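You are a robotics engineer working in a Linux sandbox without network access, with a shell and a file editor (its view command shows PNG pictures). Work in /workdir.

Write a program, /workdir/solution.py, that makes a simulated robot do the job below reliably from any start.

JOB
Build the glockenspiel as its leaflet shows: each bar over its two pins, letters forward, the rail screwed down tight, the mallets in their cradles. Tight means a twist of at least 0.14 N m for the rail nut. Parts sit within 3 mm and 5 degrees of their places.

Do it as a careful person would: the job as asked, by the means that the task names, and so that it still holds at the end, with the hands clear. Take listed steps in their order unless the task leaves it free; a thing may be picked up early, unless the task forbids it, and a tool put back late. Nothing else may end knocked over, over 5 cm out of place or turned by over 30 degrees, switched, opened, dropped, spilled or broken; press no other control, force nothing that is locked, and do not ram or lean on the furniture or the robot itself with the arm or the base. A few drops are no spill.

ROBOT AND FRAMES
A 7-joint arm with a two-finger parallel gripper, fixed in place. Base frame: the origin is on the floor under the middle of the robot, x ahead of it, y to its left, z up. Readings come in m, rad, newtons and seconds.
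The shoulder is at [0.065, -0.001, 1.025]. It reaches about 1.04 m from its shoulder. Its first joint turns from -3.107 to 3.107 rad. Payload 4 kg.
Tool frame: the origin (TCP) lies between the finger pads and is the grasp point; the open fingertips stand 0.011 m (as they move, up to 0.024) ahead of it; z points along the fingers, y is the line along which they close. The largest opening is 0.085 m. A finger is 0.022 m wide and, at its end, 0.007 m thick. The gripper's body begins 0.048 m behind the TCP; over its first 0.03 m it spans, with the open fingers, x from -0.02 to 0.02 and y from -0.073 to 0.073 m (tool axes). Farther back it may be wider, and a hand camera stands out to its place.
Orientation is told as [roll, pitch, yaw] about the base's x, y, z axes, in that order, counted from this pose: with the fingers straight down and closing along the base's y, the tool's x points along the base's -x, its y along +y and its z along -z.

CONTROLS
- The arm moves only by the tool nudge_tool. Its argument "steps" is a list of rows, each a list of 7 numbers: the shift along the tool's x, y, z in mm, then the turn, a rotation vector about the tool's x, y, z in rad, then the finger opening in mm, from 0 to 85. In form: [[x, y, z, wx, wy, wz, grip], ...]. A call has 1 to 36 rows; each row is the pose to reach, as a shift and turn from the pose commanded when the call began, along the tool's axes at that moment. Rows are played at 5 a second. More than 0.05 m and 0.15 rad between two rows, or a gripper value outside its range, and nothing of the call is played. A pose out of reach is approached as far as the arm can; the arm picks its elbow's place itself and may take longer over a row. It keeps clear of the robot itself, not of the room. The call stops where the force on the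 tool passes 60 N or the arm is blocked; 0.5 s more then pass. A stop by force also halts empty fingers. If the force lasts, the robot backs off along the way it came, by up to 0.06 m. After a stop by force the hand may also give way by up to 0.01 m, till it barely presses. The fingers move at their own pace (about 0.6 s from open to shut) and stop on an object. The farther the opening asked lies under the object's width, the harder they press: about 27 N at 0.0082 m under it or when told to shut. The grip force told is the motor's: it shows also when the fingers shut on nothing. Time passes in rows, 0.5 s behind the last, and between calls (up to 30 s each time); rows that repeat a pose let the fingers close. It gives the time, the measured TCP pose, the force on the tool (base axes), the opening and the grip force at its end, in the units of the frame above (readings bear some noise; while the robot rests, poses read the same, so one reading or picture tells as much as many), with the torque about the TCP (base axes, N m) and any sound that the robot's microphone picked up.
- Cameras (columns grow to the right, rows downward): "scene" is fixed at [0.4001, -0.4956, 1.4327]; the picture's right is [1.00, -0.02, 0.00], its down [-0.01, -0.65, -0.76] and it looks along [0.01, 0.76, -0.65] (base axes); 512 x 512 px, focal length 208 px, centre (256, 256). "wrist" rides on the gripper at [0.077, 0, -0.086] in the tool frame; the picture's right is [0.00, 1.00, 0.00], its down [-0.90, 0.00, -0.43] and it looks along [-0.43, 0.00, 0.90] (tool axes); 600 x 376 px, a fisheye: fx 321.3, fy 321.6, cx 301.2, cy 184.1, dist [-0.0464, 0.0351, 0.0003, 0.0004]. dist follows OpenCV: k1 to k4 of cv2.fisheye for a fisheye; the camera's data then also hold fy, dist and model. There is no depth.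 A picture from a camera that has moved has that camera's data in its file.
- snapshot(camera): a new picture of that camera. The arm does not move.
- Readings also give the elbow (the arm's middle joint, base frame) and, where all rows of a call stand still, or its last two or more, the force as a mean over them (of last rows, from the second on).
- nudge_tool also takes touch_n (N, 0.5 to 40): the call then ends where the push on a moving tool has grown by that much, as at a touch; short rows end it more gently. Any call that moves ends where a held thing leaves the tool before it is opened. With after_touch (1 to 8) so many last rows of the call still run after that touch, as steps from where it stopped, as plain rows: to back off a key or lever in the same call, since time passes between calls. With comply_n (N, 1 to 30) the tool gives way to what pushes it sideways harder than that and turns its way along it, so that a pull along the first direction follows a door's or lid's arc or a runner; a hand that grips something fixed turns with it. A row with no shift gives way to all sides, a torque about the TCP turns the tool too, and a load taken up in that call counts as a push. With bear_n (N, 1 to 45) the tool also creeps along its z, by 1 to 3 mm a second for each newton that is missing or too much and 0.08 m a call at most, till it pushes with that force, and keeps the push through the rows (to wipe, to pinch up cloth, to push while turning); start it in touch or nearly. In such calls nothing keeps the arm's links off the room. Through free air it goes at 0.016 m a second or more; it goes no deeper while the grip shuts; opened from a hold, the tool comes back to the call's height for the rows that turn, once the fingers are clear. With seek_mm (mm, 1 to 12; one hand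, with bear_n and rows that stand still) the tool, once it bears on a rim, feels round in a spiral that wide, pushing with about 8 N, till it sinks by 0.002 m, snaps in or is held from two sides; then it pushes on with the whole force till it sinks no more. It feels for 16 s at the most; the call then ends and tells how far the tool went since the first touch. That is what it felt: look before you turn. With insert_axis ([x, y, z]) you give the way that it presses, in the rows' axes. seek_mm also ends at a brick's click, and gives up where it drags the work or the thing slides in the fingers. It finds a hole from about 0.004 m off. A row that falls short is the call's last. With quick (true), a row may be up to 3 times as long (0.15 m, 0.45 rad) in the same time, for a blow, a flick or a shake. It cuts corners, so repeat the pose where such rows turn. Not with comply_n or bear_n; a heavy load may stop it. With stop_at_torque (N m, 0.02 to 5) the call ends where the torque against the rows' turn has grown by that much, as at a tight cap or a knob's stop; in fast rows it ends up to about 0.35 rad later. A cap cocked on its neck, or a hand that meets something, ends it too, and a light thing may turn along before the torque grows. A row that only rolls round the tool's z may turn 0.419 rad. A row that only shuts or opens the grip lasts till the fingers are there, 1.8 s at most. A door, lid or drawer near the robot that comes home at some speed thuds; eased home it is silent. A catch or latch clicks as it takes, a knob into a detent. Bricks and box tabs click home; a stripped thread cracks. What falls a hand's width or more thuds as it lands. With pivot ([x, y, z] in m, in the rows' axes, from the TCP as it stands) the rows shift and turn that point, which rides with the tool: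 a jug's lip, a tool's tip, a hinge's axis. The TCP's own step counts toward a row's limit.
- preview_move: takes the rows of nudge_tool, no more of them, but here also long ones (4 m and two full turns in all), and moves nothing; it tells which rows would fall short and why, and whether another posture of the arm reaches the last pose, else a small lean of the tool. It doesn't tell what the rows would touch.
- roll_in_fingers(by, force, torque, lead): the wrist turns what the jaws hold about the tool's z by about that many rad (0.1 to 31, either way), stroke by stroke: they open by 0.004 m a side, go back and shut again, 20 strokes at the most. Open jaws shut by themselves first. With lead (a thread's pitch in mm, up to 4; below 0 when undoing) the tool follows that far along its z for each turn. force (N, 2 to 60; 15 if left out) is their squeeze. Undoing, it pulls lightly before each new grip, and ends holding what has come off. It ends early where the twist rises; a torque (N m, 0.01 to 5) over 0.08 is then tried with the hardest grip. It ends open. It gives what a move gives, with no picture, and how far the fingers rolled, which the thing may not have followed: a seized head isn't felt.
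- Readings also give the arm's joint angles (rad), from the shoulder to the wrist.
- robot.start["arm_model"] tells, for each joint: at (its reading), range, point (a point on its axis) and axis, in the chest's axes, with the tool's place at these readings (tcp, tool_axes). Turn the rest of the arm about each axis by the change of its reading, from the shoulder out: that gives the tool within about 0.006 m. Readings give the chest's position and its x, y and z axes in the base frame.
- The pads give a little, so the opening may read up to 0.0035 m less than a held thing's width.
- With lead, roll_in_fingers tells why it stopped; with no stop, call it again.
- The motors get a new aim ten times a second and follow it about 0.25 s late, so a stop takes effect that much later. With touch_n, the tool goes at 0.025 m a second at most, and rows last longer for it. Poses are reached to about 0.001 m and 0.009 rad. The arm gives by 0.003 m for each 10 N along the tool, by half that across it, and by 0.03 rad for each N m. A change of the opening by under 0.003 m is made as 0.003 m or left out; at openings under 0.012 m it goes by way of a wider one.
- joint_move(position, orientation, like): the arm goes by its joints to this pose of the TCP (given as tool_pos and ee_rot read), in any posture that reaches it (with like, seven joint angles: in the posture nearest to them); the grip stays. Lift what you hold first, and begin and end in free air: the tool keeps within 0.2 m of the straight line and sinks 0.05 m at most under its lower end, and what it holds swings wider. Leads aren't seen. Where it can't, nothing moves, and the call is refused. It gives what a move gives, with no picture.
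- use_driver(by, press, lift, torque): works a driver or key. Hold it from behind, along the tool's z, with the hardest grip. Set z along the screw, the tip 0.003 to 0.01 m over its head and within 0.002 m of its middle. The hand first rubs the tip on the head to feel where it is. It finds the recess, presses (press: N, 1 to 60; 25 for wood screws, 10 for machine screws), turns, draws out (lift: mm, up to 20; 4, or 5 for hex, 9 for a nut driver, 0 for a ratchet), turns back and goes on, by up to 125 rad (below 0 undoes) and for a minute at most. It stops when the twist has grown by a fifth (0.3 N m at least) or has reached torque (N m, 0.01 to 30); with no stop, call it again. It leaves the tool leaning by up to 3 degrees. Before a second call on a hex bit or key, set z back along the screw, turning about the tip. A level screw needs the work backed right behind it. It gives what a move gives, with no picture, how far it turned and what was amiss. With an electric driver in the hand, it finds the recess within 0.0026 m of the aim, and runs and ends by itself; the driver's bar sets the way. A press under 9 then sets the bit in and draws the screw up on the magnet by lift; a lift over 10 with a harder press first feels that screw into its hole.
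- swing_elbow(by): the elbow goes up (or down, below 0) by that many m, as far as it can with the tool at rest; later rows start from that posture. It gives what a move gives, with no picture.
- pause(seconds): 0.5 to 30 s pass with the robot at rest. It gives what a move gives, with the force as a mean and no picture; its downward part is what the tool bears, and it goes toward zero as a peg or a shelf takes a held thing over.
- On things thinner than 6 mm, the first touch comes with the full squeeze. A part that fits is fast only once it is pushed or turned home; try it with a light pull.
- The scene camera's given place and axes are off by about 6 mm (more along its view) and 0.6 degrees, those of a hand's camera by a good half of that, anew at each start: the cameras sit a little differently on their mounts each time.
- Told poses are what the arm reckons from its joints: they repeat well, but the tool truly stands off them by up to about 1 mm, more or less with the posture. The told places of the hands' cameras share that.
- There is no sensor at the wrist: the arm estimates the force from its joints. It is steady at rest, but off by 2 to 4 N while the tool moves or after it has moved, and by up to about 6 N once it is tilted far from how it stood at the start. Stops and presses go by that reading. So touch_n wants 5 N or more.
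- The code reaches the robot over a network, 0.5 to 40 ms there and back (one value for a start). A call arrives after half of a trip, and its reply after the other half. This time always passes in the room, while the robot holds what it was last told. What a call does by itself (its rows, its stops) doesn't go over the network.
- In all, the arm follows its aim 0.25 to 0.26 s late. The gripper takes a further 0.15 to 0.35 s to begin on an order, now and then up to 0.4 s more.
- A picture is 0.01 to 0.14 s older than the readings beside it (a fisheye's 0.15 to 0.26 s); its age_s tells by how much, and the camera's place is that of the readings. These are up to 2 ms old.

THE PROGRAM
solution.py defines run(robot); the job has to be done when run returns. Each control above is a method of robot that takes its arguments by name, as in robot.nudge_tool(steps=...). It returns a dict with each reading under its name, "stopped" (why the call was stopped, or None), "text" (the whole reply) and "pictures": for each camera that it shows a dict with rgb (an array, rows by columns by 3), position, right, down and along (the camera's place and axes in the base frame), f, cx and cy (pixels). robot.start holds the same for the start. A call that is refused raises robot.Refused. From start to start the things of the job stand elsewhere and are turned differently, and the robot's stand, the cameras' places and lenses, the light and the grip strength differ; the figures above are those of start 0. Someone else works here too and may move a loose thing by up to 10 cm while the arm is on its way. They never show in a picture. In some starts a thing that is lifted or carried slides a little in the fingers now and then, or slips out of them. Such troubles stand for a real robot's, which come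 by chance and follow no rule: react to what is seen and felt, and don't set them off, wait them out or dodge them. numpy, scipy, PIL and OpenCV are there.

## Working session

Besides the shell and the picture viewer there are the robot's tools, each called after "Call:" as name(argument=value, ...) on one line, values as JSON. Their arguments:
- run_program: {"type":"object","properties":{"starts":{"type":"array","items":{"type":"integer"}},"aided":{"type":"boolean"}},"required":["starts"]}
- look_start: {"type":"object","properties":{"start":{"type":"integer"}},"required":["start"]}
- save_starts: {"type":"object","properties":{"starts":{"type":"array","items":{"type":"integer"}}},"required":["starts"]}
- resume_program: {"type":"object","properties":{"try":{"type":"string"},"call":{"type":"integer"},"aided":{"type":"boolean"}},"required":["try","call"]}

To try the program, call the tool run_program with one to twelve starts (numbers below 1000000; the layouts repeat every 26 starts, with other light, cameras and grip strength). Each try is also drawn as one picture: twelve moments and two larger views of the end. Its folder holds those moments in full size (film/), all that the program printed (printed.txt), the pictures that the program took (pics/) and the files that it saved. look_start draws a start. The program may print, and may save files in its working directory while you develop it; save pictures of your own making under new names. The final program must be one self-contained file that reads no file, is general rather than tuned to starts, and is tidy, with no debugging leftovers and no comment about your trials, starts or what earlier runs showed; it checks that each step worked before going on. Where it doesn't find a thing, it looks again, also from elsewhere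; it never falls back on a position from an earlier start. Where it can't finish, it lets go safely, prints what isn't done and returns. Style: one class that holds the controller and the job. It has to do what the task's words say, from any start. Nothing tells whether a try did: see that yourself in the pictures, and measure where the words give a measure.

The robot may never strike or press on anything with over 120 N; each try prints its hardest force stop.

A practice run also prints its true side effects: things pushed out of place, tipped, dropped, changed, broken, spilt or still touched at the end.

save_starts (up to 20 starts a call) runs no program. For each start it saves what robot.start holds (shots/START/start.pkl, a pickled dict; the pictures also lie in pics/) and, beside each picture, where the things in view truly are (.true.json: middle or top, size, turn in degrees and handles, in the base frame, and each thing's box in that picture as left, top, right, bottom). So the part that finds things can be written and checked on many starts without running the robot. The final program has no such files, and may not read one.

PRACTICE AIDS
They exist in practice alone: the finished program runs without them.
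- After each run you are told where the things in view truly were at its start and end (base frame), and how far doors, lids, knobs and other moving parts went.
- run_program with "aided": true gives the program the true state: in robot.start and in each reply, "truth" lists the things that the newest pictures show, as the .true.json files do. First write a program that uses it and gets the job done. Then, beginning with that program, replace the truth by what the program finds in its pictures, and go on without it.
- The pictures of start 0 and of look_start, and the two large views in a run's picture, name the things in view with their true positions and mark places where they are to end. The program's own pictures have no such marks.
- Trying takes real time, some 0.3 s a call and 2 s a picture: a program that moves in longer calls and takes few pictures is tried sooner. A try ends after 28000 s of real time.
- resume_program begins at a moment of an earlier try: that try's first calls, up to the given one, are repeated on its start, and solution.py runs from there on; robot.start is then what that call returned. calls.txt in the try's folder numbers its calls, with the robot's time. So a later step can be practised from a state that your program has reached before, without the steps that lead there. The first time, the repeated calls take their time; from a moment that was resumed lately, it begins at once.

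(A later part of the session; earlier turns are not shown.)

```bash
cd /workdir/dev; cat p0_head.py; cat p1_motion.py
```

```text
"""Builds the glockenspiel: eight bars, the keeper rail, two nuts and two mallets.

Poses are 4 x 4 matrices in the base frame, lengths are metres. The axes of the instrument's
frame stand on the table under its middle: x runs from the long bars to the short ones, y from
the mallets to the rail. Parts are found as outlines in the pictures of the hand's camera, and
each is aimed from a picture that shows it in the fingers together with its place.
"""
from contextlib import suppress
from functools import partial
from itertools import islice, product
from types import SimpleNamespace

import cv2
import numpy as np
from scipy.optimize import least_squares
from scipy.spatial.transform import Rotation

MM = 1e-3
UP = np.array([0.0, 0.0, 1.0])

# The kit. Bars are listed in the leaflet's order.
BAR_NAMES = ['red', 'orange', 'yellow', 'green', 'teal', 'blue', 'purple', 'pink']
BAR_HUES = [(-7, 13), (16, 36), (37, 70), (105, 145), (152, 195), (203, 235), (258, 320), (325, 362)]
BAR_LENGTHS = 0.15 * 2 ** (-np.array([0, 2, 4, 5, 7, 9, 11, 12]) / 24)
BAR_WIDTH, BAR_HEIGHT, BAR_HOLE = 25 * MM, 5 * MM, 2.85 * MM
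NODE = 0.276                      # a bar's holes lie this share of its length from its middle
PIN_X, ROW_Y, FELT_Z = (31 * np.arange(8) - 108.5) * MM, 67.5 * MM, 32 * MM
PINS = np.array([(x, y) for x, length in zip(PIN_X, BAR_LENGTHS) for y in (ROW_Y, ROW_Y - 2 * NODE * length)])
PLATE, FEET, BEVEL = np.array([160, 107.5, 12]) * MM, 3 * MM, 1.7 * MM
STUD_X, COLLAR_Z, STUD_Z = 146 * MM, 43 * MM, 62 * MM
RAIL_HALF, RAIL_HOLE = np.array([158, 9, 4]) * MM, 3.5 * MM
NUT_RADIUS, NUT_HEIGHT, NUT_BORE = 11 * MM, 12 * MM, 3.2 * MM
SHAFT_RADIUS, TAIL_X, HEAD_X, HEAD_RADIUS = 3.5 * MM, -100 * MM, 98 * MM, 9.5 * MM
CRADLE_Y, CRADLE_Z = (-65.5 * MM, -91.5 * MM), 25.5 * MM
MAT = np.array([100, 150, 5]) * MM          # the bars and mallets come on two such mats
MAT_BARS_Y, MAT_MALLET_Y, SLAT_Z, REST_MALLET_Z = -60 * MM, 121 * MM, 15 * MM, 19 * MM
LEAFLET_WIDTH, LEAFLET_HEIGHT, LEAFLET_LEAN = 420 * MM, 300 * MM, 0.49
PLATE_COLOUR = np.array([1.0, 0.72, 0.44])
PALE_HUE = 27.5                   # from here on wood is the plate's or a slat's, not the dark rail's
TABLE_Z = 0.725                   # first guess of a table's height; it is measured
WORK_AREA = (0.5, 0.36)           # how far from the frame's middle a part is sought

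# The hand.
UPPER_ARM, FOREARM, WRIST_TO_TCP = 0.4208, 0.3143, 0.3095
EASY_STRETCH, FULL_STRETCH = 0.69, 0.729
MOUNT_PLACE, MOUNT_ANGLES = (0.0768, 0.0, -0.0866), (-0.445, 0.0, np.pi / 2)
PAD_HALF = 11 * MM
APPROACH = 32 * MM                # the fingers wait this far over a part for a last look
SURVEYS = ((0.29, 0.0), (0.25, 0.06), (0.25, -0.06))      # camera distance, shift of the looks
TWIST = 0.4                       # N m at which a stroke on a nut ends
KNURL = 0.34 * MM                 # the least that the fingers part when their pads slip round a nut


def pose(place=(0, 0, 0), turn=(0, 0, 0)):
    """A pose from a place and a rotation vector or matrix."""
    out = np.eye(4)
    out[:3, :3] = turn if np.ndim(turn) == 2 else Rotation.from_rotvec(turn).as_matrix()
    out[:3, 3] = place
    return out


def flat(place, yaw=0.0):
    return pose(place, (0, 0, yaw))


def inv(a):
    return pose(-a[:3, 3] @ a[:3, :3], a[:3, :3].T)


def apply(a, points):
    return np.asarray(points) @ a[:3, :3].T + a[:3, 3]


def shifted(a, by):
    return pose(a[:3, 3] + by, a[:3, :3])


def rotvec(a):
    return Rotation.from_matrix(a[:3, :3]).as_rotvec()


def gap(a, b):
    """The distance and the angle between two poses."""
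    d = inv(a) @ b
    return np.linalg.norm(d[:3, 3]), np.linalg.norm(rotvec(d))


def blend(a, b, share):
    d = inv(a) @ b
    return a @ pose(d[:3, 3] * share, rotvec(d) * share)


def yaw_of(a):
    return np.arctan2(a[1, 0], a[0, 0])


def tilt_of(a):
    return np.arccos(np.clip(abs(a[2, 2]), 0, 1))


def wrap(angle):
    return (angle + np.pi) % (2 * np.pi) - np.pi


def unit(v):
    v = np.asarray(v, float)
    return v / (np.linalg.norm(v, axis=-1, keepdims=True) + 1e-12)


def hand(place, heading, lean=0.0):
    """A tool pose with the camera on the side `heading` and the fingers leaning that way."""
    ahead = np.array([np.cos(heading), np.sin(heading), 0.0])
    x = np.cos(lean) * ahead + np.sin(lean) * UP
    z = np.sin(lean) * ahead - np.cos(lean) * UP
    return pose(place, np.column_stack([x, np.cross(z, x), z]))


def hue_and_saturation(colours):
    return cv2.cvtColor(np.nanmedian(colours, 0).astype(np.float32)[None, None], cv2.COLOR_RGB2HSV)[0, 0, :2]


def tip_length(opening):
    """How far the fingertips stand ahead of the TCP at an opening."""
    return np.interp(opening / MM, [0, 12, 25, 35, 45, 60, 85], [24.2, 24.6, 24.2, 23.4, 22.2, 19.1, 11.3]) * MM


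# Outlines are rows of: point, tangent, outward direction, colour change going outward (0: any).

def marks(points, tangents, outward, tint=(0, 0, 0)):
    return np.hstack(np.broadcast_arrays(np.atleast_2d(points), tangents, outward, np.asarray(tint, float)))


def line(a, b, outward, tint=(0, 0, 0), step=4 * MM, least=6):
    a, b = np.asarray(a, float), np.asarray(b, float)
    length = np.linalg.norm(b - a)
    spare = min(1.5 * MM / length, 0.3)
    share = np.linspace(spare, 1 - spare, max(least, int(length / step)))[:, None]
    return marks(a + share * (b - a), unit(b - a), unit(outward), tint)


def ring(centre, radius, tint=(0, 0, 0), angles=np.arange(12) * np.pi / 6):
    out = np.column_stack([np.cos(angles), np.sin(angles), 0 * angles])
    return marks(np.asarray(centre) + radius * out, np.cross(UP, out), out, tint)


def box_outline(eye, place, half, tint=(0, 0, 0), step=4 * MM, creases=False):
    """The silhouette of a box with the pose `place`, as seen from `eye`, and the creases within it."""
    eye, axes, rows = apply(inv(place), eye), np.eye(3), []
    for (along, i, j), si, sj in product(((0, 1, 2), (1, 0, 2), (2, 0, 1)), (-1, 1), (-1, 1)):
        facing = np.array([si * eye[i] - half[i], sj * eye[j] - half[j]]) / np.linalg.norm(eye)
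        if (facing.prod() < 0 or creases and facing.min() > 0.2) and half[along] > 3 * MM:
            middle = si * half[i] * axes[i] + sj * half[j] * axes[j]
            ends = apply(place, [middle - half[along] * axes[along], middle + half[along] * axes[along]])
            rows.append(line(*ends, place[:3, :3] @ (si * axes[i] + sj * axes[j]), tint, step))
    return np.vstack(rows)


def rod_outline(eye, a, b, radius, tint=(0, 0, 0), least=3):
    a, b = np.asarray(a, float), np.asarray(b, float)
    side = unit(np.cross(b - a, eye - a))
    return np.vstack([line(a + s * radius * side, b + s * radius * side, s * side, tint, least=least) for s in (-1, 1)])


def ball_outline(eye, centre, radius, away, tint=(0, 0, 0), spread=1.2, count=7):
    """The part of a ball's silhouette that faces `away`."""
    sight = unit(np.asarray(centre) - eye)
    side = unit(np.cross(sight, away))
    angles = np.linspace(-spread, spread, count)[:, None]
    out = np.cos(angles) * np.cross(side, sight) + np.sin(angles) * side
    return marks(centre + radius * out, np.cross(sight, out), out, tint)


def post_outline(eye, foot, radius, height, tint, count=7):
    """An upright cylinder: the near rim of its foot and its sides."""
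    foot = np.asarray(foot, float)
    arc = np.arctan2(*(eye - foot)[1::-1]) + np.linspace(-1.3, 1.3, count)
    return np.vstack([ring(foot, radius, tint, arc), rod_outline(eye, foot, foot + height * UP, radius, tint, least=2)])


def plate_outline(eye):
    """The silhouette of the frame's plate, which stands on feet and has rounded edges."""
    half = np.r_[PLATE[:2], (PLATE[2] - FEET) / 2]
    rows = box_outline(eye, pose((FEET + half[2]) * UP), half - BEVEL, (-0.7, 0, 0.7))
    normal = unit(np.cross(rows[:, 3:6], rows[:, :3] - eye))
    rows[:, :3] += BEVEL * normal * np.sign((normal * rows[:, 6:9]).sum(1, keepdims=True))
    return rows


def frame_outline(eye):
    """The two felts, the plate, the pins, and the studs with their collars."""
    rows = [box_outline(eye, flat((0, ROW_Y, FELT_Z - 0.65 * MM)), np.array([125.85, 4.92, 0.65]) * MM, (0.3, 1, 0)),
            box_outline(eye, flat((0, -2.57 * MM, FELT_Z - 0.65 * MM), 0.1138), np.array([128.65, 5.87, 0.65]) * MM,
                        (0.3, 1, 0)),
            plate_outline(eye)]
    for x, y in PINS:
        rows.append(post_outline(eye, (x, y, FELT_Z + 0.6 * MM), 2 * MM, 7.25 * MM, (1, 0, 0), 4))
        rows.append(ball_outline(eye, (x, y, FELT_Z + 7.85 * MM), 2 * MM, UP, (1, 0, 0), count=4))
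    for x in (-STUD_X, STUD_X):
        rows.append(post_outline(eye, (x, ROW_Y, 30.8 * MM), 6.65 * MM, 12 * MM, (-0.3, -0.3, 1)))
        rows.append(rod_outline(eye, (x, ROW_Y, 52 * MM), (x, ROW_Y, STUD_Z - MM), 3 * MM, least=5))
    return np.vstack(rows)


def bar_outline(index, eye):
    """A bar has its origin in its middle and its letter at the end toward -x."""
    length = BAR_LENGTHS[index]
    top = np.sign(eye[2]) * BAR_HEIGHT / 2
    holes = [ring((s * NODE * length, 0, top), BAR_HOLE) for s in (-1, 1) if abs(unit(eye)[2]) > 0.4]
    half = np.array([length, BAR_WIDTH, BAR_HEIGHT]) / 2
    return np.vstack([box_outline(eye, pose(), half, step=2.5 * MM, creases=True), *holes])


def rail_outline(eye):
    top = np.copysign(RAIL_HALF[2], eye[2])
    holes = [ring((s * STUD_X, 0, top), RAIL_HOLE) for s in (-1, 1) if abs(unit(eye)[2]) > 0.4]
    return np.vstack([box_outline(eye, pose(), RAIL_HALF, creases=True), *holes])


def nut_outline(eye):
    """A nut's silhouette, the crease over its wall, and its bore unless the eye looks through that from close by."""
    top, angles, distance = np.copysign(NUT_HEIGHT / 2, eye[2]) * UP, np.arange(36) * np.pi / 18, np.linalg.norm(eye)
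    wall = (eye[0] * np.cos(angles) + eye[1] * np.sin(angles) - NUT_RADIUS) / distance
    face = (abs(eye[2]) - NUT_HEIGHT / 2) / distance
    rows = [ring(top, NUT_RADIUS, angles=angles[(wall * face <= 0) | (np.minimum(wall, face) > 0.25)]),
            ring(-top, NUT_RADIUS, angles=angles[wall > 0])]
    if wall.max() > 0.25:
        rows.append(rod_outline(eye, -top, top, NUT_RADIUS, least=2 if face > 0.5 else 6))
    if face > 0.5 and (wall.max() > 0.25 or distance > 0.14):
        rows.append(ring(top, NUT_BORE, (0.6, 0.6, 0.6), angles[::2]))
    return np.vstack(rows)


def turned_outline(outline, order, eye):
    """The outline of a thing that stands on its edge, with its axes in another order."""
    rows = outline(eye[np.argsort(order)])
    return np.hstack([rows[:, first:first + 3][:, order] for first in (0, 3, 6)] + [rows[:, 9:]])


def mallet_outline(eye):
    """By the light, the shaft is brighter or just paler than what lies under it; its points take turns to try both."""
    axis = np.array([1.0, 0, 0])
    shaft = rod_outline(eye, TAIL_X * axis, (HEAD_X - HEAD_RADIUS + 0.6 * MM) * axis, SHAFT_RADIUS, (-1, 0, 0.4))
    shaft[::2, 9:] = (0.5, 0, -1)
    head = ball_outline(eye, HEAD_X * axis, HEAD_RADIUS, axis, (0.6, 0.6, 0.6), spread=2.3, count=30)
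    return np.vstack([shaft, head])


def leaflet_outline(_eye):
    """The leaflet has its origin on the table under the middle of its lower edge."""
    left, up = np.array([-LEAFLET_WIDTH / 2, 0, 0]), np.array([0, np.sin(LEAFLET_LEAN), np.cos(LEAFLET_LEAN)])
    tint = (-1.3, -0.3, 1.4)
    return np.vstack([line(left, -left, -up, tint, 10 * MM)] +
                     [line(s * left, s * left + LEAFLET_HEIGHT * up, s * left, tint, 10 * MM) for s in (-1, 1)])


def box_points(half, step):
    """Points along the edges of a box."""
    rows = []
    for along, i, j in ((0, 1, 2), (1, 0, 2), (2, 0, 1)):
        run = np.linspace(-1, 1, max(2, int(2 * half[along] / step) + 2))
        for si in (-1, 1):
            for sj in (-1, 1):
                edge = np.zeros((len(run), 3))
                edge[:, along], edge[:, i], edge[:, j] = run, si, sj
                rows.append(edge * half)
    return np.vstack(rows)


def span(low, high):
    """A box, as pose and half sizes, from two corners in millimetres."""
    low, high = np.array(low) * MM, np.array(high) * MM
    return pose((low + high) / 2), np.abs(high - low) / 2


def finger_boxes(opening):
    """Boxes round the pads, fingers and knuckles, in the tool's axes."""
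    w, tip, boxes = opening / 2 / MM, tip_length(opening) / MM, []
    for s in (-1, 1):
        boxes += [span((-11, s * w, tip - 38), (11, s * (w + 7), tip)),
                  span((-8, s * (w + 7), tip - 40), (8, s * (w + 13), tip - 3)),
                  span((-19, s * (w + 1), -60), (19, s * (w + 34), tip - 41))]
    return boxes


def hand_boxes(opening):
    """The fingers, the palm, the wrist, the camera and the plug behind it."""
    return finger_boxes(opening) + [span((-12, -71, -88), (12, 71, -48)), span((-46, -46, -340), (46, 46, -78)),
                                    span((46, -66, -135), (115, 66, -72)), span((-70, -15, -135), (-40, 15, -95))]


def frame_boxes():
    """The plate, the two ribs, the pins, the studs with their collars, and the cradles."""
    front, half = span((-134, -9, 0), (134, 9, 32))
    boxes = [span((-160, -108, 0), (160, 108, 12)), span((-156, 58, 0), (156, 77, 32)),
             (flat((0, -2.6 * MM, 0), 0.1138) @ front, half)]
    boxes += [span((x - 2.5, y - 2.5, 30), (x + 2.5, y + 2.5, 42)) for x, y in PINS / MM]
    for x in (-146, 146):
        boxes += [span((x - 7, 60, 30), (x + 7, 75, 43)), span((x - 4, 64, 40), (x + 4, 71, 62))]
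    return boxes + [span((x - 4, -102, 0), (x + 4, -55, 32)) for x in (-76, 80)]


def mat_boxes():
    """The mat, the two slats under the bars and the two posts under the mallet."""
    return [span((-100, -150, -10), (100, 150, 3)),
            span((-100, -91, 0), (100, -82, 14)), span((-100, -38, 0), (100, -29, 14)),
            span((-81, 109, 0), (-71, 132, 26)), span((75, 109, 0), (85, 132, 26))]


def leaflet_boxes(spare=0):
    """The leaning sheet with the prop behind it."""
    sheet, half = span((-210 - spare, -1, -5), (210 + spare, 175, 301))
    return [(pose(turn=(-LEAFLET_LEAN, 0, 0)) @ sheet, half)]


def placed(place, boxes):
    return [(place @ box, half) for box, half in boxes]


def clearance(ones, others):
    """The least gap between two lists of boxes, by their separating axes; pairs that are far apart are left out."""
    (a, half_a), (b, half_b) = (map(np.array, zip(*boxes)) for boxes in (ones, others))
    apart = (np.linalg.norm(b[None, :, :3, 3] - a[:, None, :3, 3], axis=2)
             - np.linalg.norm(half_a, axis=1)[:, None] - np.linalg.norm(half_b, axis=1))
    i, j = np.nonzero(apart <= max(apart.min(), 20 * MM))
    back = a[i, :3, :3].swapaxes(1, 2)
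    turn, shift = back @ b[j, :3, :3], back @ (b[j] - a[i])[:, :3, 3:]
    own, theirs = np.broadcast_to(np.eye(3), turn.shape), turn.swapaxes(1, 2)
    axes = unit(np.concatenate([own, theirs, np.cross(own[:, :, None], theirs[:, None]).reshape(-1, 9, 3)], 1))
    gaps = np.abs(axes @ shift) - np.abs(axes) @ half_a[i, :, None] - np.abs(axes @ turn) @ half_b[j, :, None]
< truncated lines 330-494 >
...elf.opening = opening
        for first in range(0, len(poses), 36):
            part, start = poses[first:first + 36], self.aim
            rows = [[*(d[:3, 3] / MM).tolist(), *rotvec(d).tolist(), float(self.opening / MM)]
                    for d in (inv(start) @ p for p in part)]
            self.reading = self.robot.nudge_tool(steps=rows, **options)
            ended_early = self.reading['stopped'] or 'out of reach' in self.reading['text']
            if not ended_early and not self.stands_at(part[-1]):
                print('LAG', np.round(gap(part[-1], self.tool), 4), np.round(self.reading['joint angles'], 2))  # DEV
                self.reading = self.robot.pause(seconds=1)
            arrived = self.stands_at(part[-1])
            self.aim = part[-1] if arrived and not ended_early else self.tool
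            print('SHORT', np.round(gap(part[-1], self.tool), 4), np.round(self.reading['joint angles'], 2), round(self.stretch(part[-1]), 3), [l[50:130] for l in self.reading['text'].split('\n') if 'out of' in l]) if not self.reading['stopped'] and (ended_early or not arrived) else 0  # DEV
            if self.reading['stopped'] or not arrived:
                return self.reading['stopped'] or 'fell short'
        return None

    @staticmethod
    def rows(a, b, step=0.04, turn=0.12):
        distance, angle = gap(a, b)
        count = int(max(1, np.ceil(distance / step), np.ceil(angle / turn)))
        return [blend(a, b, k / count) for k in range(1, count + 1)]

    def move(self, *targets, opening=None, step=0.04, rest=1, **options):
        """Goes straight from pose to pose."""
        poses = [self.aim]
        for target in targets:
            poses += self.rows(poses[-1], target, step, min(0.12, 4 * step))
        return self.play(poses[1:] + poses[-1:] * rest, opening, **options)

    def set_fingers(self, opening):
        self.play([self.aim] * 2, opening)

    def lift_elbow(self):
        """Brings the elbow up again if it has drifted to one side."""
        ahead, elbow = unit(self.to_wrist(self.tool)), np.array(self.reading['elbow']) - self.shoulder
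        side = unit(np.cross(UP, ahead))
        if abs(elbow @ side) > 0.5 * elbow @ np.cross(ahead, side):
            print('ELBOW', np.round(self.reading['joint angles'], 2))  # DEV
            self.reading = self.robot.swing_elbow(by=0.25)

    def perch(self, bearing, radius=0.45, lean=0.65):
        """A pose high above the table."""
        return hand(self.shoulder + [radius * np.cos(bearing), radius * np.sin(bearing), 0.03], bearing, lean)

    def unwind(self, tool):
        """Goes to a pose in free air by the joints, into the arm's usual posture."""
        angles = Rotation.from_matrix(tool[:3, :3] @ np.diag([-1.0, 1.0, -1.0])).as_euler('xyz')
        self.reading = self.robot.joint_move(position=tool[:3, 3].tolist(), orientation=angles.tolist(),
                                             like=[float(self.bearing(tool[:3, 3])), 0.2, 0, 1.6, 0, 0.8, 0])
        self.aim = self.tool

    # ---------------------------------------------------------------- keeping clear

    def reachable(self, tool, spare=0.0):
        """Whether the arm takes a pose with its elbow up and its wrist joints inside their ranges."""
        stretch, ahead = self.stretch(tool), unit(self.to_wrist(tool))
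        if not 0.27 < stretch < FULL_STRETCH + spare:
            return False
        side = unit(np.cross(UP, ahead))
        bend = np.arccos(min(1, (FOREARM ** 2 + stretch ** 2 - UPPER_ARM ** 2) / (2 * FOREARM * stretch)))
        hinge = np.cross(np.cos(bend) * ahead + np.sin(bend) * np.cross(side, ahead), tool[:3, 2])
        return hinge @ side > 0.3 - 30 * spare and -unit(hinge) @ tool[:3, 1] > np.cos(2.7)

    def place_of(self, part):
        return self.frame @ part.seat if part.done else part.pose

    def obstacles(self, but=None):
        """Boxes round all that is known to stand in the way; the leaflet's comes last."""
        boxes = [(pose((0, 0, self.table - 0.503)), np.array([2, 2, 0.5]))]
        boxes += [box for part in self.kit if part.pose is not None and part is not but and part is not self.part
                  for box in bulk(part, self.place_of(part))]
        boxes += [box for mat in self.mats for box in placed(mat, mat_boxes())]
        if self.frame is not None:
            boxes += placed(self.frame, frame_boxes())
            if self.leaflet is not None:
                boxes += placed(self.leaflet, leaflet_boxes())
            else:
                boxes += placed(self.frame @ pose((0, 0.12, 0)), leaflet_boxes(spare=110))
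        return boxes

    def routes(self, start, goal):
        """Ways between two poses as lists of corners, low and direct ones first."""
        def raised(tool, z):
            tool = shifted(tool, UP * max(0, self.table + z - tool[2, 3]))
            inward = unit((self.shoulder - tool[:3, 3]) * (1, 1, 0))
            return shifted(tool, inward * max(0, self.stretch(tool) - FULL_STRETCH + 3 * MM))

        def forward(tool):
            return shifted(tool, -self.frame[:3, 1] * max(0, apply(inv(self.frame), tool[:3, 3])[1] - 0.02))

        middle, halfway = apply(self.frame, (0, -0.1, 0.1)), (start + goal)[:3, 3] / 2
        ways = [[], [forward(start)], [forward(goal)], [forward(start), forward(goal)],
                [hand(halfway, self.bearing(halfway), 0.1)],
                [forward(start), hand(middle, self.bearing(middle), 0.2), forward(goal)]]
        for heights in ((0.06, 0.08, 0.1, 0.12), (0.15, 0.19, 0.24)):
            for way, z in product(ways, heights):
                if self.part is not None or z > 0.09:
                    yield [start] + [raised(corner, z) for corner in (start, *way, goal)] + [goal]

    def escapes(self, tool):
        """Poses before and above one in a tight corner, with the hand more upright."""
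        upright = hand(tool[:3, 3], self.bearing(tool[:3, 3]))
        for back, up, side, share in product((0.15, 0.1, 0.2), (0.04, 0.01, 0.08), (0, 0.04, -0.04), (0.3, 0.1)):
            yield shifted(blend(tool, upright, share), self.frame[:3, :3] @ (side, -back, up))

    def travel(self, goal, opening=None):
        """Goes to a pose by a way that keeps the hand and its load clear of everything known."""
        def free(tool):
            least = min(margin, here + gap(self.aim, tool)[0] / 10, there + gap(goal, tool)[0] / 10)
            return self.reachable(tool, 3 * MM) and clearance(placed(tool, boxes), obstacles) > least

        def passable(*corners):
            return all(free(tool) for a, b in zip(corners, corners[1:]) for tool in self.rows(a, b, 0.012, 0.06))

        def ends():
            yield self.aim, goal
            yield from product(*([end, *islice((via for via in self.escapes(end) if passable(end, via)), 2)]
                                 for end in (self.aim, goal)))

        self.lift_elbow()
        if opening is not None and opening < self.opening:
            self.set_fingers(opening)
        obstacles, boxes = self.obstacles(), hand_boxes(self.opening if opening is None else opening)
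        if self.part is not None:
            boxes = hand_boxes(self.part.width) + bulk(self.part, self.held)
        here, there = (clearance(placed(tool, boxes), obstacles) - MM for tool in (self.aim, goal))
        for margin in (10 * MM, 3 * MM):
            for corners in (corners for pair in ends() for corners in self.routes(*pair) if passable(*corners)):
                corners = [b for a, b in zip([self.aim] + corners, corners + [goal]) if max(gap(a, b)) > 1e-4]
                why = self.move(*corners or [goal], opening=opening, step=0.045 if self.part is None else 0.022, rest=2)
                if why:
                    raise Setback(f'the arm stopped on its way: {why}')
                self.aim = blend(self.aim, self.tool, 0.4)
                return
        raise Setback('no clear way for the hand')

    def look_at(self, point, distance, turn=0.0, slant=0.0, opening=0.085):
        """Takes a picture of a point from overhead, or with a slant, as nearly as the arm can."""
        obstacles, bearing = self.obstacles(), self.bearing(point)
        square = yaw_of(self.frame) + np.pi / 2
        leans = sorted((0.0, 0.2, 0.4, 0.55, 0.7, 0.85, 1.0), key=lambda lean: abs(lean + slant - 0.38))
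        headings = (square + turn, bearing + turn / 2, bearing, bearing - 0.5, bearing + 0.5)
        for sight, lean, heading in product(((0, -0.05, 1), (0, -0.35, 1.15), (0, -0.55, 1.5)), leans, headings):
            tool = hand((0, 0, 0), heading, lean)
            tool = shifted(tool, point - apply(tool @ self.mount, distance * np.array(sight)))
            if (self.reachable(tool) and self.stretch(tool) < 0.715
                    and clearance(placed(tool, hand_boxes(opening)), obstacles) > 15 * MM):
                self.travel(tool, opening)
                return self.look()
        return None

    # ---------------------------------------------------------------- seeing

    def view_of(self, picture):
        axes = Rotation.from_matrix(np.column_stack([picture[k] for k in ('right', 'down', 'along')])).as_matrix()
        told, image = pose(picture['position'], axes), (picture['rgb'] * self.balance).astype(np.float32)
        return dict(picture, image=image, grain=np.median(np.linalg.norm(cv2.Laplacian(image, -1), axis=2)), told=told,
                    camera=told @ self.trim, tool=told @ inv(self.mount), opening=self.reading['width'])

    def look(self):
        return self.view_of(self.robot.snapshot(camera='wrist')['pictures']['wrist'])

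    @staticmethod
    def project(view, points):
        q = apply(inv(view['camera']), points)
        radius = np.hypot(q[..., 0], q[..., 1]) + 1e-12
        angle = np.minimum(np.arctan2(radius, q[..., 2]), 1.6)
        scale = angle * np.polyval([*view['dist'][::-1], 1], angle ** 2) / radius
        return scale[..., None] * q[..., :2] * (view['f'], view['fy']) + (view['cx'], view['cy'])

    def visible(self, view, pixels):
        """Which pixels lie in the picture and clear of the gripper."""
        if 'mask' not in view:
            mask = view['mask'] = np.pad(np.ones(np.array(view['image'].shape[:2]) - 6, np.uint8), 3)
            for place, half in placed(view['tool'], finger_boxes(view['opening'])):
                corners = self.project(view, apply(place, box_points(half, 0.02))).astype(np.float32)
                hull = np.round(cv2.convexHull(corners) * 4).astype(np.int32)
                cv2.fillConvexPoly(mask, hull, 0, shift=2)
                cv2.polylines(mask, [hull], True, 0, 5, shift=2)
        return self.sample(view['mask'], pixels, cv2.INTER_NEAREST) > 0

    @staticmethod
    def sample(image, pixels, mode=cv2.INTER_LINEAR):
        grid = np.ascontiguousarray(pixels, np.float32)
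        out = cv2.remap(image, grid if grid.ndim == 3 else grid[:, None], None, mode)
        return out if grid.ndim == 3 else out[:, 0]

    def edges(self, view, outline, place, reach, hidden):
        """Seeks each point of an outline within `reach` pixels across its edge.

        Returns the points, the pixels that each moves outward for a metre along the base's
        axes, the pixels by which its edge lies farther out, the edge's contrast, and on which
        side it is darker.
        """
        rows = outline(apply(inv(place), view['camera'][:3, 3]))
        points = apply(place, rows[:, :3])
        pixels = self.project(view, points)
        seen = self.visible(view, pixels) & ~behind(view['camera'][:3, 3], points, hidden)
        if not seen.any():
            return np.zeros((0, 3)), np.zeros((0, 3)), np.zeros(0), np.zeros(0), np.zeros(0)
        rows, points, pixels = rows[seen], points[seen], pixels[seen]
        slopes = np.stack([self.project(view, points + 1e-5 * axis) - pixels for axis in np.eye(3)], -1) / 1e-5
        along = unit(np.einsum('nij,nj->ni', slopes, rows[:, 3:6] @ place[:3, :3].T))
        across = along[:, ::-1] * (1, -1)
        across *= np.sign(np.einsum('ni,nij,nj->n', across, slopes, rows[:, 6:9] @ place[:3, :3].T))[:, None]
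        steps = np.arange(-reach - 1, reach + 1.01, 0.25)
        run = pixels[:, None] + steps[None, :, None] * across[:, None]
        profile = sum(self.sample(view['image'], run + s * along[:, None], cv2.INTER_CUBIC) for s in (-0.8, 0, 0.8)) / 3
        change, steps, tint = profile[:, 6:] - profile[:, :-6], steps[3:-3], rows[:, 9:]
        contrast = np.where(tint.any(1)[:, None], np.einsum('nsc,nc->ns', change, tint), np.linalg.norm(change, axis=2))
        before, here, after = contrast[:, :-2], contrast[:, 1:-1], contrast[:, 2:]
        peaks = np.where((here > before) & (here >= after), here, 0)
        best = np.arange(len(rows)), np.argmax(peaks * np.exp(-0.5 * (steps[1:-1] / reach) ** 2), 1)
        bend = np.minimum(before[best] - 2 * here[best] + after[best], -1e-6)
        offset = steps[1:-1][best[1]] + 0.25 * np.clip(0.5 * (before[best] - after[best]) / bend, -0.5, 0.5)
        darker = np.tanh(-change[:, 1:-1][best].mean(1) / 25)
        return points, np.einsum('ni,nij->nj', across, slopes), offset, np.maximum(peaks[best], 0), darker

    @staticmethod
    def weights(offset, contrast, reach):
        """Faint edges and outliers count for less."""
        return contrast ** 2 / (contrast ** 2 + 64) / (1 + (offset / max(0.5, reach / 3)) ** 2) ** 2 / 0.5 ** 2

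    def fit(self, views, outline, place, slack, reaches=(8, 5, 3, 2, 1.5), hidden=()):
        """Fits a thing's pose to its edges. `slack` is how far the pose may be off, along and
        about the thing's own axes, in mm and mrad. Bright things may look a little larger than
        they are. Returns the pose and the share of its outline in view that was found."""
        if not views:
            return place, 0.0
        start, prior = place, np.diag(1 / np.r_[np.maximum(slack, 0.01) * MM, 0.3] ** 2)
        for reach in reaches:
            found = [self.edges(view, outline, place, reach, hidden) for view in views]
            points, slopes, offset, contrast, darker = (np.concatenate(part) for part in zip(*found))
            if len(points) < 12:
                return place, 0.0
            turning = np.cross(points - place[:3, 3], slopes)
            jacobian = np.column_stack([slopes @ place[:3, :3], turning @ place[:3, :3], darker])
            drift = inv(start) @ place
            step = np.zeros(7)
            for widen in (4, 2, 1, 1):
                weighted = jacobian.T * self.weights(offset - jacobian @ step, contrast, reach * widen)
                step = np.linalg.solve(weighted @ jacobian + prior,
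                                       weighted @ offset - prior @ np.r_[drift[:3, 3], rotvec(drift), 0])
            place = place @ pose(step[:3], step[3:6])
        return place, float(np.mean((np.abs(offset - jacobian @ step) < 0.8) & (contrast > 4)))
```

```bash
cd /workdir/dev; cat py.sh; cat off.py | head -80; cat dbg.py | head -80; ls ../runs/064_start98 ../runs/064_start98/pics; cat ../runs/064_start98/calls.txt; cat ../runs/064_start98/printed.txt
```

```text
#!/bin/bash
cd /workdir/dev; (echo "from t_set import *"; echo "import builtins; P=builtins.print; np.set_printoptions(precision=2)"; cat) > /tmp/a_$$.py; PYTHONPATH=/workdir/dev:$PYTHONPATH OMP_NUM_THREADS=1 OPENBLAS_NUM_THREADS=1 python -u -W ignore /tmp/a_$$.py; rm /tmp/a_$$.py
import pickle,glob,sys,time,cv2,numpy as np
import importlib.util
def module(files):
    src=''.join(open('/workdir/dev/'+f).read() for f in files); open('/tmp/sol_off.py','w').write(src)
    spec=importlib.util.spec_from_file_location('sol_off','/tmp/sol_off.py'); m=importlib.util.module_from_spec(spec); spec.loader.exec_module(m); return m
class Dummy: pass
def load(m,run):
    V=pickle.load(open(run+'/views.pkl','rb')); s=int(run.split('start')[-1])
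    r=Dummy(); r.start=pickle.load(open(f'/workdir/shots/{s%26}/start.pkl','rb')); b=m.Builder(r)
    T={}
    for v in V:
        v['image']=v['rgb'].astype(np.float32)
        for t in v['truth'] or []: T[(t['name'],tuple(t['centre']))]=t
    return s,b,V,list(T.values())
RUNS=sorted(glob.glob('/workdir/runs/01[56]_start*'),key=lambda r:int(r.split('start')[-1]))
def sets(m):
    import os
    CAL=pickle.load(open('/workdir/dev/cal.pkl','rb'))
    for run in sorted(glob.glob('/workdir/runs/01[89]_start*'))+RUNS:
        if not os.path.exists(run+'/views.pkl'): continue
        s=int(run.split('start')[-1])
        if run in RUNS:
            s,b,V,T=load(m,run); b.trim,b.frame=CAL[s]; V=[v for v in V if v['tag']!='sweep']
            for v in V: v['camera']=v['told']@b.trim
        else:
            D=pickle.load(open(run+'/views.pkl','rb')); r=Dummy(); r.start=pickle.load(open(f'/workdir/shots/{s%26}/start.pkl','rb')); b=m.Builder(r)
            V,T,b.trim,b.frame=D['views'],D['truth'],D['trim'],D['frame']
            for v in V: v['image']=v['rgb'].astype(np.float32)
        b.table=b.frame[2,3]
        yield s,b,V,T


import pickle, time
def fmt(a):
    e=Rotation.from_matrix(a[:3,:3]).as_euler('xyz')
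    return f"{np.round(a[:3,3]*1e3,2)} {np.round(np.degrees(e),2)}"
def draw(b,view,things,scale=2):
    im=cv2.resize((255*(view['image'][...,::-1]/255)**0.7).astype(np.uint8),None,fx=scale,fy=scale,interpolation=cv2.INTER_CUBIC)
    for outline,place in things:
        P=apply(place,outline(apply(inv(place),view['camera'][:3,3]))[:,:3])
        for u in b.project(view,P):
            u=(u+.5)*scale-.5
            if abs(u).max()<5000: cv2.circle(im,(int(u[0]*16),int(u[1]*16)),12,(0,255,0),-1,cv2.LINE_AA,4)
    return im
def state(b,tag=''):
    r=b.reading
    print(tag,'t',r['time_s'],'tool',fmt(inv(b.frame)@b.tool) if b.frame is not None else r['tool_pos'],'F',r.get('mean force',r['ft_force']),'T',r['ft_torque'],'w',r['width'],r['gripper_force'],(r['stopped'] or '')[:90],[l for l in r['text'].split('\n') if ':' not in l or l.startswith(('sound','heard','roll'))])

import hashlib, inspect
LOG=[]
_look=Builder.look
def _logged(self):
    r=self.robot.snapshot(camera='wrist'); v=self.view_of(r['pictures']['wrist'])
    tags=[f.function for f in inspect.stack(0)[1:6] if f.function not in('<listcomp>','build','run')]
    LOG.append(dict({k:x for k,x in v.items() if k not in('rgb','image')},md5=hashlib.md5(np.ascontiguousarray(v['rgb']).tobytes()).hexdigest(),tags=tags,truth=r.get('truth'),
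        frame=self.frame,trim=self.trim,held=None if self.part is None else self.held.copy(),part=getattr(self.part,'name',None),t=self.reading['time_s'],joints=self.reading['joint angles'],
        poses={p.name:p.pose for p in self.kit},done=[p.name for p in self.kit if p.done],leaflet=self.leaflet,mats=list(self.mats),balance=self.balance.copy()))
    return v
Builder.look=_logged
PLAYS=[]
_p0=Builder.play
def _p1(self,poses,opening=None,**k):
    a=self.aim; why=_p0(self,poses,opening,**k); r=self.reading
    PLAYS.append(dict(t=r['time_s'],start=a,goal=poses[-1],tool=self.tool,F=r['ft_force'],T=r['ft_torque'],w=r['width'],why=why,j=r['joint angles'],k=k,view=len(LOG)-1,text=r['text'] if why else ''))
    return why
Builder.play=_p1
_print=print
OUT=open('dev.txt','w') if __name__!='sol_off' else None
def print(*a):
    _print(f"{B[0].reading['time_s']:.0f}|{len(LOG)-1}",*a,file=OUT,flush=True) if B else _print(*a)
B=[]
def run(robot):
    np.set_printoptions(suppress=True,linewidth=200)
    B.append(Builder(robot))
    try: B[0].build()
    finally: pickle.dump(LOG,open('log.pkl','wb')); pickle.dump(PLAYS,open('plays.pkl','wb')); _print('left',[p.name for p in B[0].kit if not p.done])
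def resumed(robot,run,i):
    np.set_printoptions(suppress=True,linewidth=200)
    s=int(run.split('start')[-1]); st=pickle.load(open(f'/workdir/shots/{s%26}/start.pkl','rb'))
    robot.start.setdefault('arm_model',st['arm_model'])
    b=Builder(robot); B.append(b); LL=pickle.load(open(f'/workdir/runs/{run}/log.pkl','rb')); v=LL[i]
    b.frame=v['frame']; b.trim=v['trim']; b.table=b.frame[2,3]; b.leaflet=v['leaflet']; b.held=v['held']
    for p in b.kit:
        p.pose=v['poses'][p.name]; p.done=p.name in v['done']
        if p.name==v['part']: b.part=p; b.opening=0.0
    v0=[v for v in LL if v['tags'][0] in('approach','fetch')][0]
    if 'mats' in v: b.mats=v['mats']; b.balance=v['balance']
    else:
        keep=[p.pose for p in b.kit]
        for p in b.kit: p.pose=v0['poses'][p.name]
        b.mats=b.find_mats()
        for p,k in zip(b.kit,keep): p.pose=k
    return b
../runs/064_start98:
calls.txt
film
film.png
pics
printed.txt
solution.py

../runs/064_start98/pics:
000_scene.json
000_scene.png
000_wrist.json
000_wrist.png
004_wrist.json
004_wrist.png
006_wrist.json
006_wrist.png
009_wrist.json
009_wrist.png
012_wrist.json
012_wrist.png
015_wrist.json
015_wrist.png
017_wrist.json
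017_wrist.png
023_wrist.json
023_wrist.png
025_wrist.json
025_wrist.png
028_wrist.json
028_wrist.png
030_wrist.json
030_wrist.png
034_wrist.json
034_wrist.png
036_wrist.json
036_wrist.png
042_wrist.json
042_wrist.png
044_wrist.json
044_wrist.png
047_wrist.json
047_wrist.png
049_wrist.json
049_wrist.png
053_wrist.json
053_wrist.png
055_wrist.json
055_wrist.png
1 7.2 s joint_move
2 8.3 s nudge_tool
3 8.4 s snapshot
4 11.4 s nudge_tool
5 11.4 s snapshot
6 14.4 s nudge_tool
7 14.4 s snapshot
8 16.3 s swing_elbow
9 18.6 s nudge_tool
10 18.6 s snapshot
11 22.6 s nudge_tool
12 22.6 s snapshot
13 26.6 s nudge_tool
14 26.6 s snapshot
15 29.9 s nudge_tool
16 34.6 s joint_move
17 35.7 s nudge_tool
18 35.7 s snapshot
19 38.9 s nudge_tool
20 38.9 s snapshot
21 42.0 s nudge_tool
22 42.0 s snapshot
23 44.4 s nudge_tool
24 44.4 s snapshot
25 46.5 s swing_elbow
26 50.5 s nudge_tool
27 50.5 s snapshot
28 54.5 s nudge_tool
29 54.5 s snapshot
30 57.7 s nudge_tool
31 62.3 s joint_move
32 63.4 s nudge_tool
33 63.4 s snapshot
34 66.3 s nudge_tool
35 66.3 s snapshot
36 69.4 s nudge_tool
37 69.4 s snapshot
38 71.8 s nudge_tool
39 71.8 s snapshot
40 74.0 s swing_elbow
41 77.9 s nudge_tool
42 77.9 s snapshot
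43 81.9 s nudge_tool
44 81.9 s snapshot
45 85.1 s nudge_tool
46 86.2 s nudge_tool
47 87.3 s nudge_tool
Getting ready: the frame is not where it was seen.
Getting ready: the frame is not where it was seen.
Getting ready: the frame is not where it was seen.
Stopped: the work cannot be made out.
Not done: red bar, orange bar, yellow bar, green bar, teal bar, blue bar, purple bar, pink bar, rail, left nut, right nut, rear mallet, front mallet.
```

```bash
cd /workdir/dev; sed -n 325,420p p0_head.py; sed -n 1,80p p1_motion.py
```

```text
    back = a[i, :3, :3].swapaxes(1, 2)
    turn, shift = back @ b[j, :3, :3], back @ (b[j] - a[i])[:, :3, 3:]
    own, theirs = np.broadcast_to(np.eye(3), turn.shape), turn.swapaxes(1, 2)
    axes = unit(np.concatenate([own, theirs, np.cross(own[:, :, None], theirs[:, None]).reshape(-1, 9, 3)], 1))
    gaps = np.abs(axes @ shift) - np.abs(axes) @ half_a[i, :, None] - np.abs(axes @ turn) @ half_b[j, :, None]
    return gaps.max(1).min()


def behind(eye, points, boxes, margin=1.2 * MM):
    """Which points the boxes hide from the eye."""
    hit = np.zeros(len(points), bool)
    for place, half in boxes:
        start, ends = apply(inv(place), eye), apply(inv(place), points)
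        shares = (np.array([-1, 1])[:, None, None] * (half + margin) - start) / (ends - start + 1e-12)
        enter, leave = shares.min(0).max(1), shares.max(0).min(1)
        hit |= (enter < leave) & (enter < 1) & (leave > 0)
    return hit


def grip_at(x, z, heading, lean, width, corner=0.87):
    """A tool pose in a part's axes; the pads reach down to the height z and close on the place x,
    which lies that far toward their lower corner when they lean."""
    tool, tip = hand((0, 0, 0), heading, lean), tip_length(width)
    middle = apply(tool, (-corner * PAD_HALF * np.tanh(lean / 0.4), 0, tip))
    lowest = apply(tool, [(-PAD_HALF, 0, tip), (PAD_HALF, 0, tip)])[:, 2].min()
    return shifted(tool, (x - middle[0], -middle[1], z - lowest))


def make_part(kind, name, seat, turns, forms, **facts):
    """A part of the kit.

    seat: its pose in the frame's axes; seats: the same with the turns that may be added, each with a
    cost; hover: how far over its seat it is just clear; rest: the height of its origin as it comes;
    length, hues: of its coloured face; turning: the grips that turn it over or round; tried, stuck:
    where it has been gripped and pushed; top: where a nut's upper face looks once it is set on its rim.
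    Its forms, lying flat and standing on its edge, differ in these facts. half: the half sizes of a
    box round it; width: what the fingers close on; grips: the ways to hold it, each with a cost.
    """
    return SimpleNamespace(kind=kind, name=name, seat=seat, seats=[(cost, seat @ turn) for cost, turn in turns],
                           forms=forms, pose=None, done=False, face_down=False, top=UP, tried=[], stuck=[],
                           **forms[0], **facts)


def slab_forms(outline, half, spots, depth):
    """The forms of a bar or the rail, which is gripped at these spots, each with its cost, down to that depth."""
    def form(on_edge, outline, half, depth):
        width, leans = 2 * half[1], np.arange(-4, 5) * 0.15
        grips = [(cost + 400 * high + (lean < 0), grip_at(x * np.cos(heading), high - depth, heading, lean, width))
                 for (cost, x), high, heading, lean in product(spots, (0, 1.5 * MM), (0, np.pi), leans)]
        return dict(on_edge=on_edge, outline=outline, half=half, width=width, grips=grips)

    order = [0, 2, 1]
    return [form(False, outline, half, depth), form(True, partial(turned_outline, outline, order), half[order], 0)]


def make_bar(index):
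    """A bar is best gripped in its middle; to turn it over, the leaning fingers take it by one end."""
    length = BAR_LENGTHS[index]
    spots = [(20 * abs(x), x) for x in np.linspace(-1, 1, 9) * (length / 2 - 8 * MM)]
    half = np.array([length, BAR_WIDTH, BAR_HEIGHT]) / 2
    forms = slab_forms(partial(bar_outline, index), half, spots, half[2])
    turning = [(0, grip_at((12 * MM - length / 2) * np.cos(heading), -BAR_HEIGHT / 2, heading, lean, BAR_WIDTH))
               for heading, lean in product((0, np.pi), (0.6, 0.7, 0.8, 0.9))]
    seat = flat((PIN_X[index], ROW_Y - NODE * length, FELT_Z + BAR_HEIGHT / 2), np.pi / 2)
    return make_part('bar', f'{BAR_NAMES[index]} bar', seat, [(0, pose())], forms, turning=turning, length=length,
                     hues=BAR_HUES[index], rest=SLAT_Z + BAR_HEIGHT / 2, hover=13 * MM)


def make_rail():
    """The rail goes on either way round, and may be rolled a little where the hand has to lean."""
    spots = [(25 * abs(x - 0.078), x) for x in (0.078, 0.092, 0.063, 0.048, 0.033)]
    turns = [(12 * abs(roll), pose(turn=(roll, 0, 0)) @ flat((0, 0, 0), yaw))
             for roll, yaw in product(np.linspace(-0.16, 0.16, 17), (0, np.pi))]
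    return make_part('rail', 'rail', flat((0, ROW_Y, COLLAR_Z + RAIL_HALF[2])), turns,
                     slab_forms(rail_outline, RAIL_HALF, spots, 2.5 * MM), length=2 * RAIL_HALF[0], hues=(8, 34),
                     rest=RAIL_HALF[2], hover=24 * MM)


def make_nut(which, x):
    """A lying nut may be gripped from any side; one that stands on its rim is gripped across that."""
    width, half = 2 * NUT_RADIUS, np.array([NUT_RADIUS, NUT_RADIUS, NUT_HEIGHT / 2])
    circle, leans = np.arange(96) * np.pi / 48, np.arange(-3, 7) * 0.15
    lying = dict(on_edge=False, outline=nut_outline, half=half,
                 grips=[(100 * high, grip_at(0, high - 4 * MM, heading, lean, width))
                        for high, heading, lean in product((0, 3.5 * MM), circle, np.linspace(0, 1.1, 12) ** 0.7)])
    standing = dict(on_edge=True, outline=partial(turned_outline, nut_outline, [2, 0, 1]), half=half[[2, 0, 1]],
                    grips=[(100 * abs(aside), grip_at(aside, -6 * MM, heading, lean, width))
                           for aside, heading, lean in product((0, -7 * MM, 7 * MM), (0, np.pi), leans)])
    return make_part('nut', f'{which} nut', flat((x, ROW_Y, COLLAR_Z + 2 * RAIL_HALF[2] + NUT_HEIGHT / 2)),
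                     [(0, flat((0, 0, 0), yaw)) for yaw in circle[::4]], [lying, standing],
                     turning=[(0, grip_at(0, -4 * MM, 0, lean, width)) for lean in (0.9, 1.0, 1.1)],
                     width=width, length=width, rest=NUT_HEIGHT / 2, hover=15 * MM)


def make_mallet(which, y):
    """Only grips near the head, with the camera on that side, show the head in the fingers."""
class Setback(Exception):
    """A step did not work and may be tried again."""


class Failure(Exception):
    """The job cannot go on."""


class Builder:
    """The controller of the arm, its sight, and the job."""

    def __init__(self, robot):
        self.robot = robot
        self.reading = robot.start
        self.aim = self.tool                  # the pose that the arm was last told to hold
        self.opening = min(self.reading['width'], 0.085)
        arm = robot.start['arm_model']
        self.shoulder = np.array(robot.start['chest position']) + [*arm['point'][0][:2], arm['point'][1][2]]
        self.mount = pose(MOUNT_PLACE, Rotation.from_euler('xyz', MOUNT_ANGLES).as_matrix())
        self.trim = pose()                    # the camera's true pose in its told pose
        self.balance = np.ones(3)             # gains that take the colour cast out of its pictures
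        self.table = TABLE_Z
        self.frame = self.leaflet = None
        self.kit = make_kit()
        self.mats = []
        self.part = self.held = None          # the part in the fingers and its pose in the tool's axes

    # ---------------------------------------------------------------- moving

    @property
    def tool(self):
        turn = Rotation.from_euler('xyz', self.reading['ee_rot']).as_matrix() @ np.diag([-1.0, 1.0, -1.0])
        return pose(self.reading['tool_pos'], turn)

    def stands_at(self, tool):
        return np.all(np.less(gap(tool, self.tool), (6 * MM, 0.05)))

    def to_wrist(self, tool):
        """The line from the shoulder to the wrist that a tool pose needs."""
        return tool[:3, 3] - WRIST_TO_TCP * tool[:3, 2] - self.shoulder

    def stretch(self, tool):
        return np.linalg.norm(self.to_wrist(tool))

    def bearing(self, place):
        return np.arctan2(place[1] - self.shoulder[1], place[0] - self.shoulder[0])

    def play(self, poses, opening=None, **options):
        """Goes through poses, one a row. Returns why the arm stopped early, if it did."""
        if opening is not None:
            self.opening = opening
        for first in range(0, len(poses), 36):
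            part, start = poses[first:first + 36], self.aim
            rows = [[*(d[:3, 3] / MM).tolist(), *rotvec(d).tolist(), float(self.opening / MM)]
                    for d in (inv(start) @ p for p in part)]
            self.reading = self.robot.nudge_tool(steps=rows, **options)
            ended_early = self.reading['stopped'] or 'out of reach' in self.reading['text']
            if not ended_early and not self.stands_at(part[-1]):
                print('LAG', np.round(gap(part[-1], self.tool), 4), np.round(self.reading['joint angles'], 2))  # DEV
                self.reading = self.robot.pause(seconds=1)
            arrived = self.stands_at(part[-1])
            self.aim = part[-1] if arrived and not ended_early else self.tool
            print('SHORT', np.round(gap(part[-1], self.tool), 4), np.round(self.reading['joint angles'], 2), round(self.stretch(part[-1]), 3), [l[50:130] for l in self.reading['text'].split('\n') if 'out of' in l]) if not self.reading['stopped'] and (ended_early or not arrived) else 0  # DEV
            if self.reading['stopped'] or not arrived:
                return self.reading['stopped'] or 'fell short'
        return None

    @staticmethod
    def rows(a, b, step=0.04, turn=0.12):
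        distance, angle = gap(a, b)
        count = int(max(1, np.ceil(distance / step), np.ceil(angle / turn)))
        return [blend(a, b, k / count) for k in range(1, count + 1)]

    def move(self, *targets, opening=None, step=0.04, rest=1, **options):
        """Goes straight from pose to pose."""
        poses = [self.aim]
        for target in targets:
            poses += self.rows(poses[-1], target, step, min(0.12, 4 * step))
        return self.play(poses[1:] + poses[-1:] * rest, opening, **options)
```

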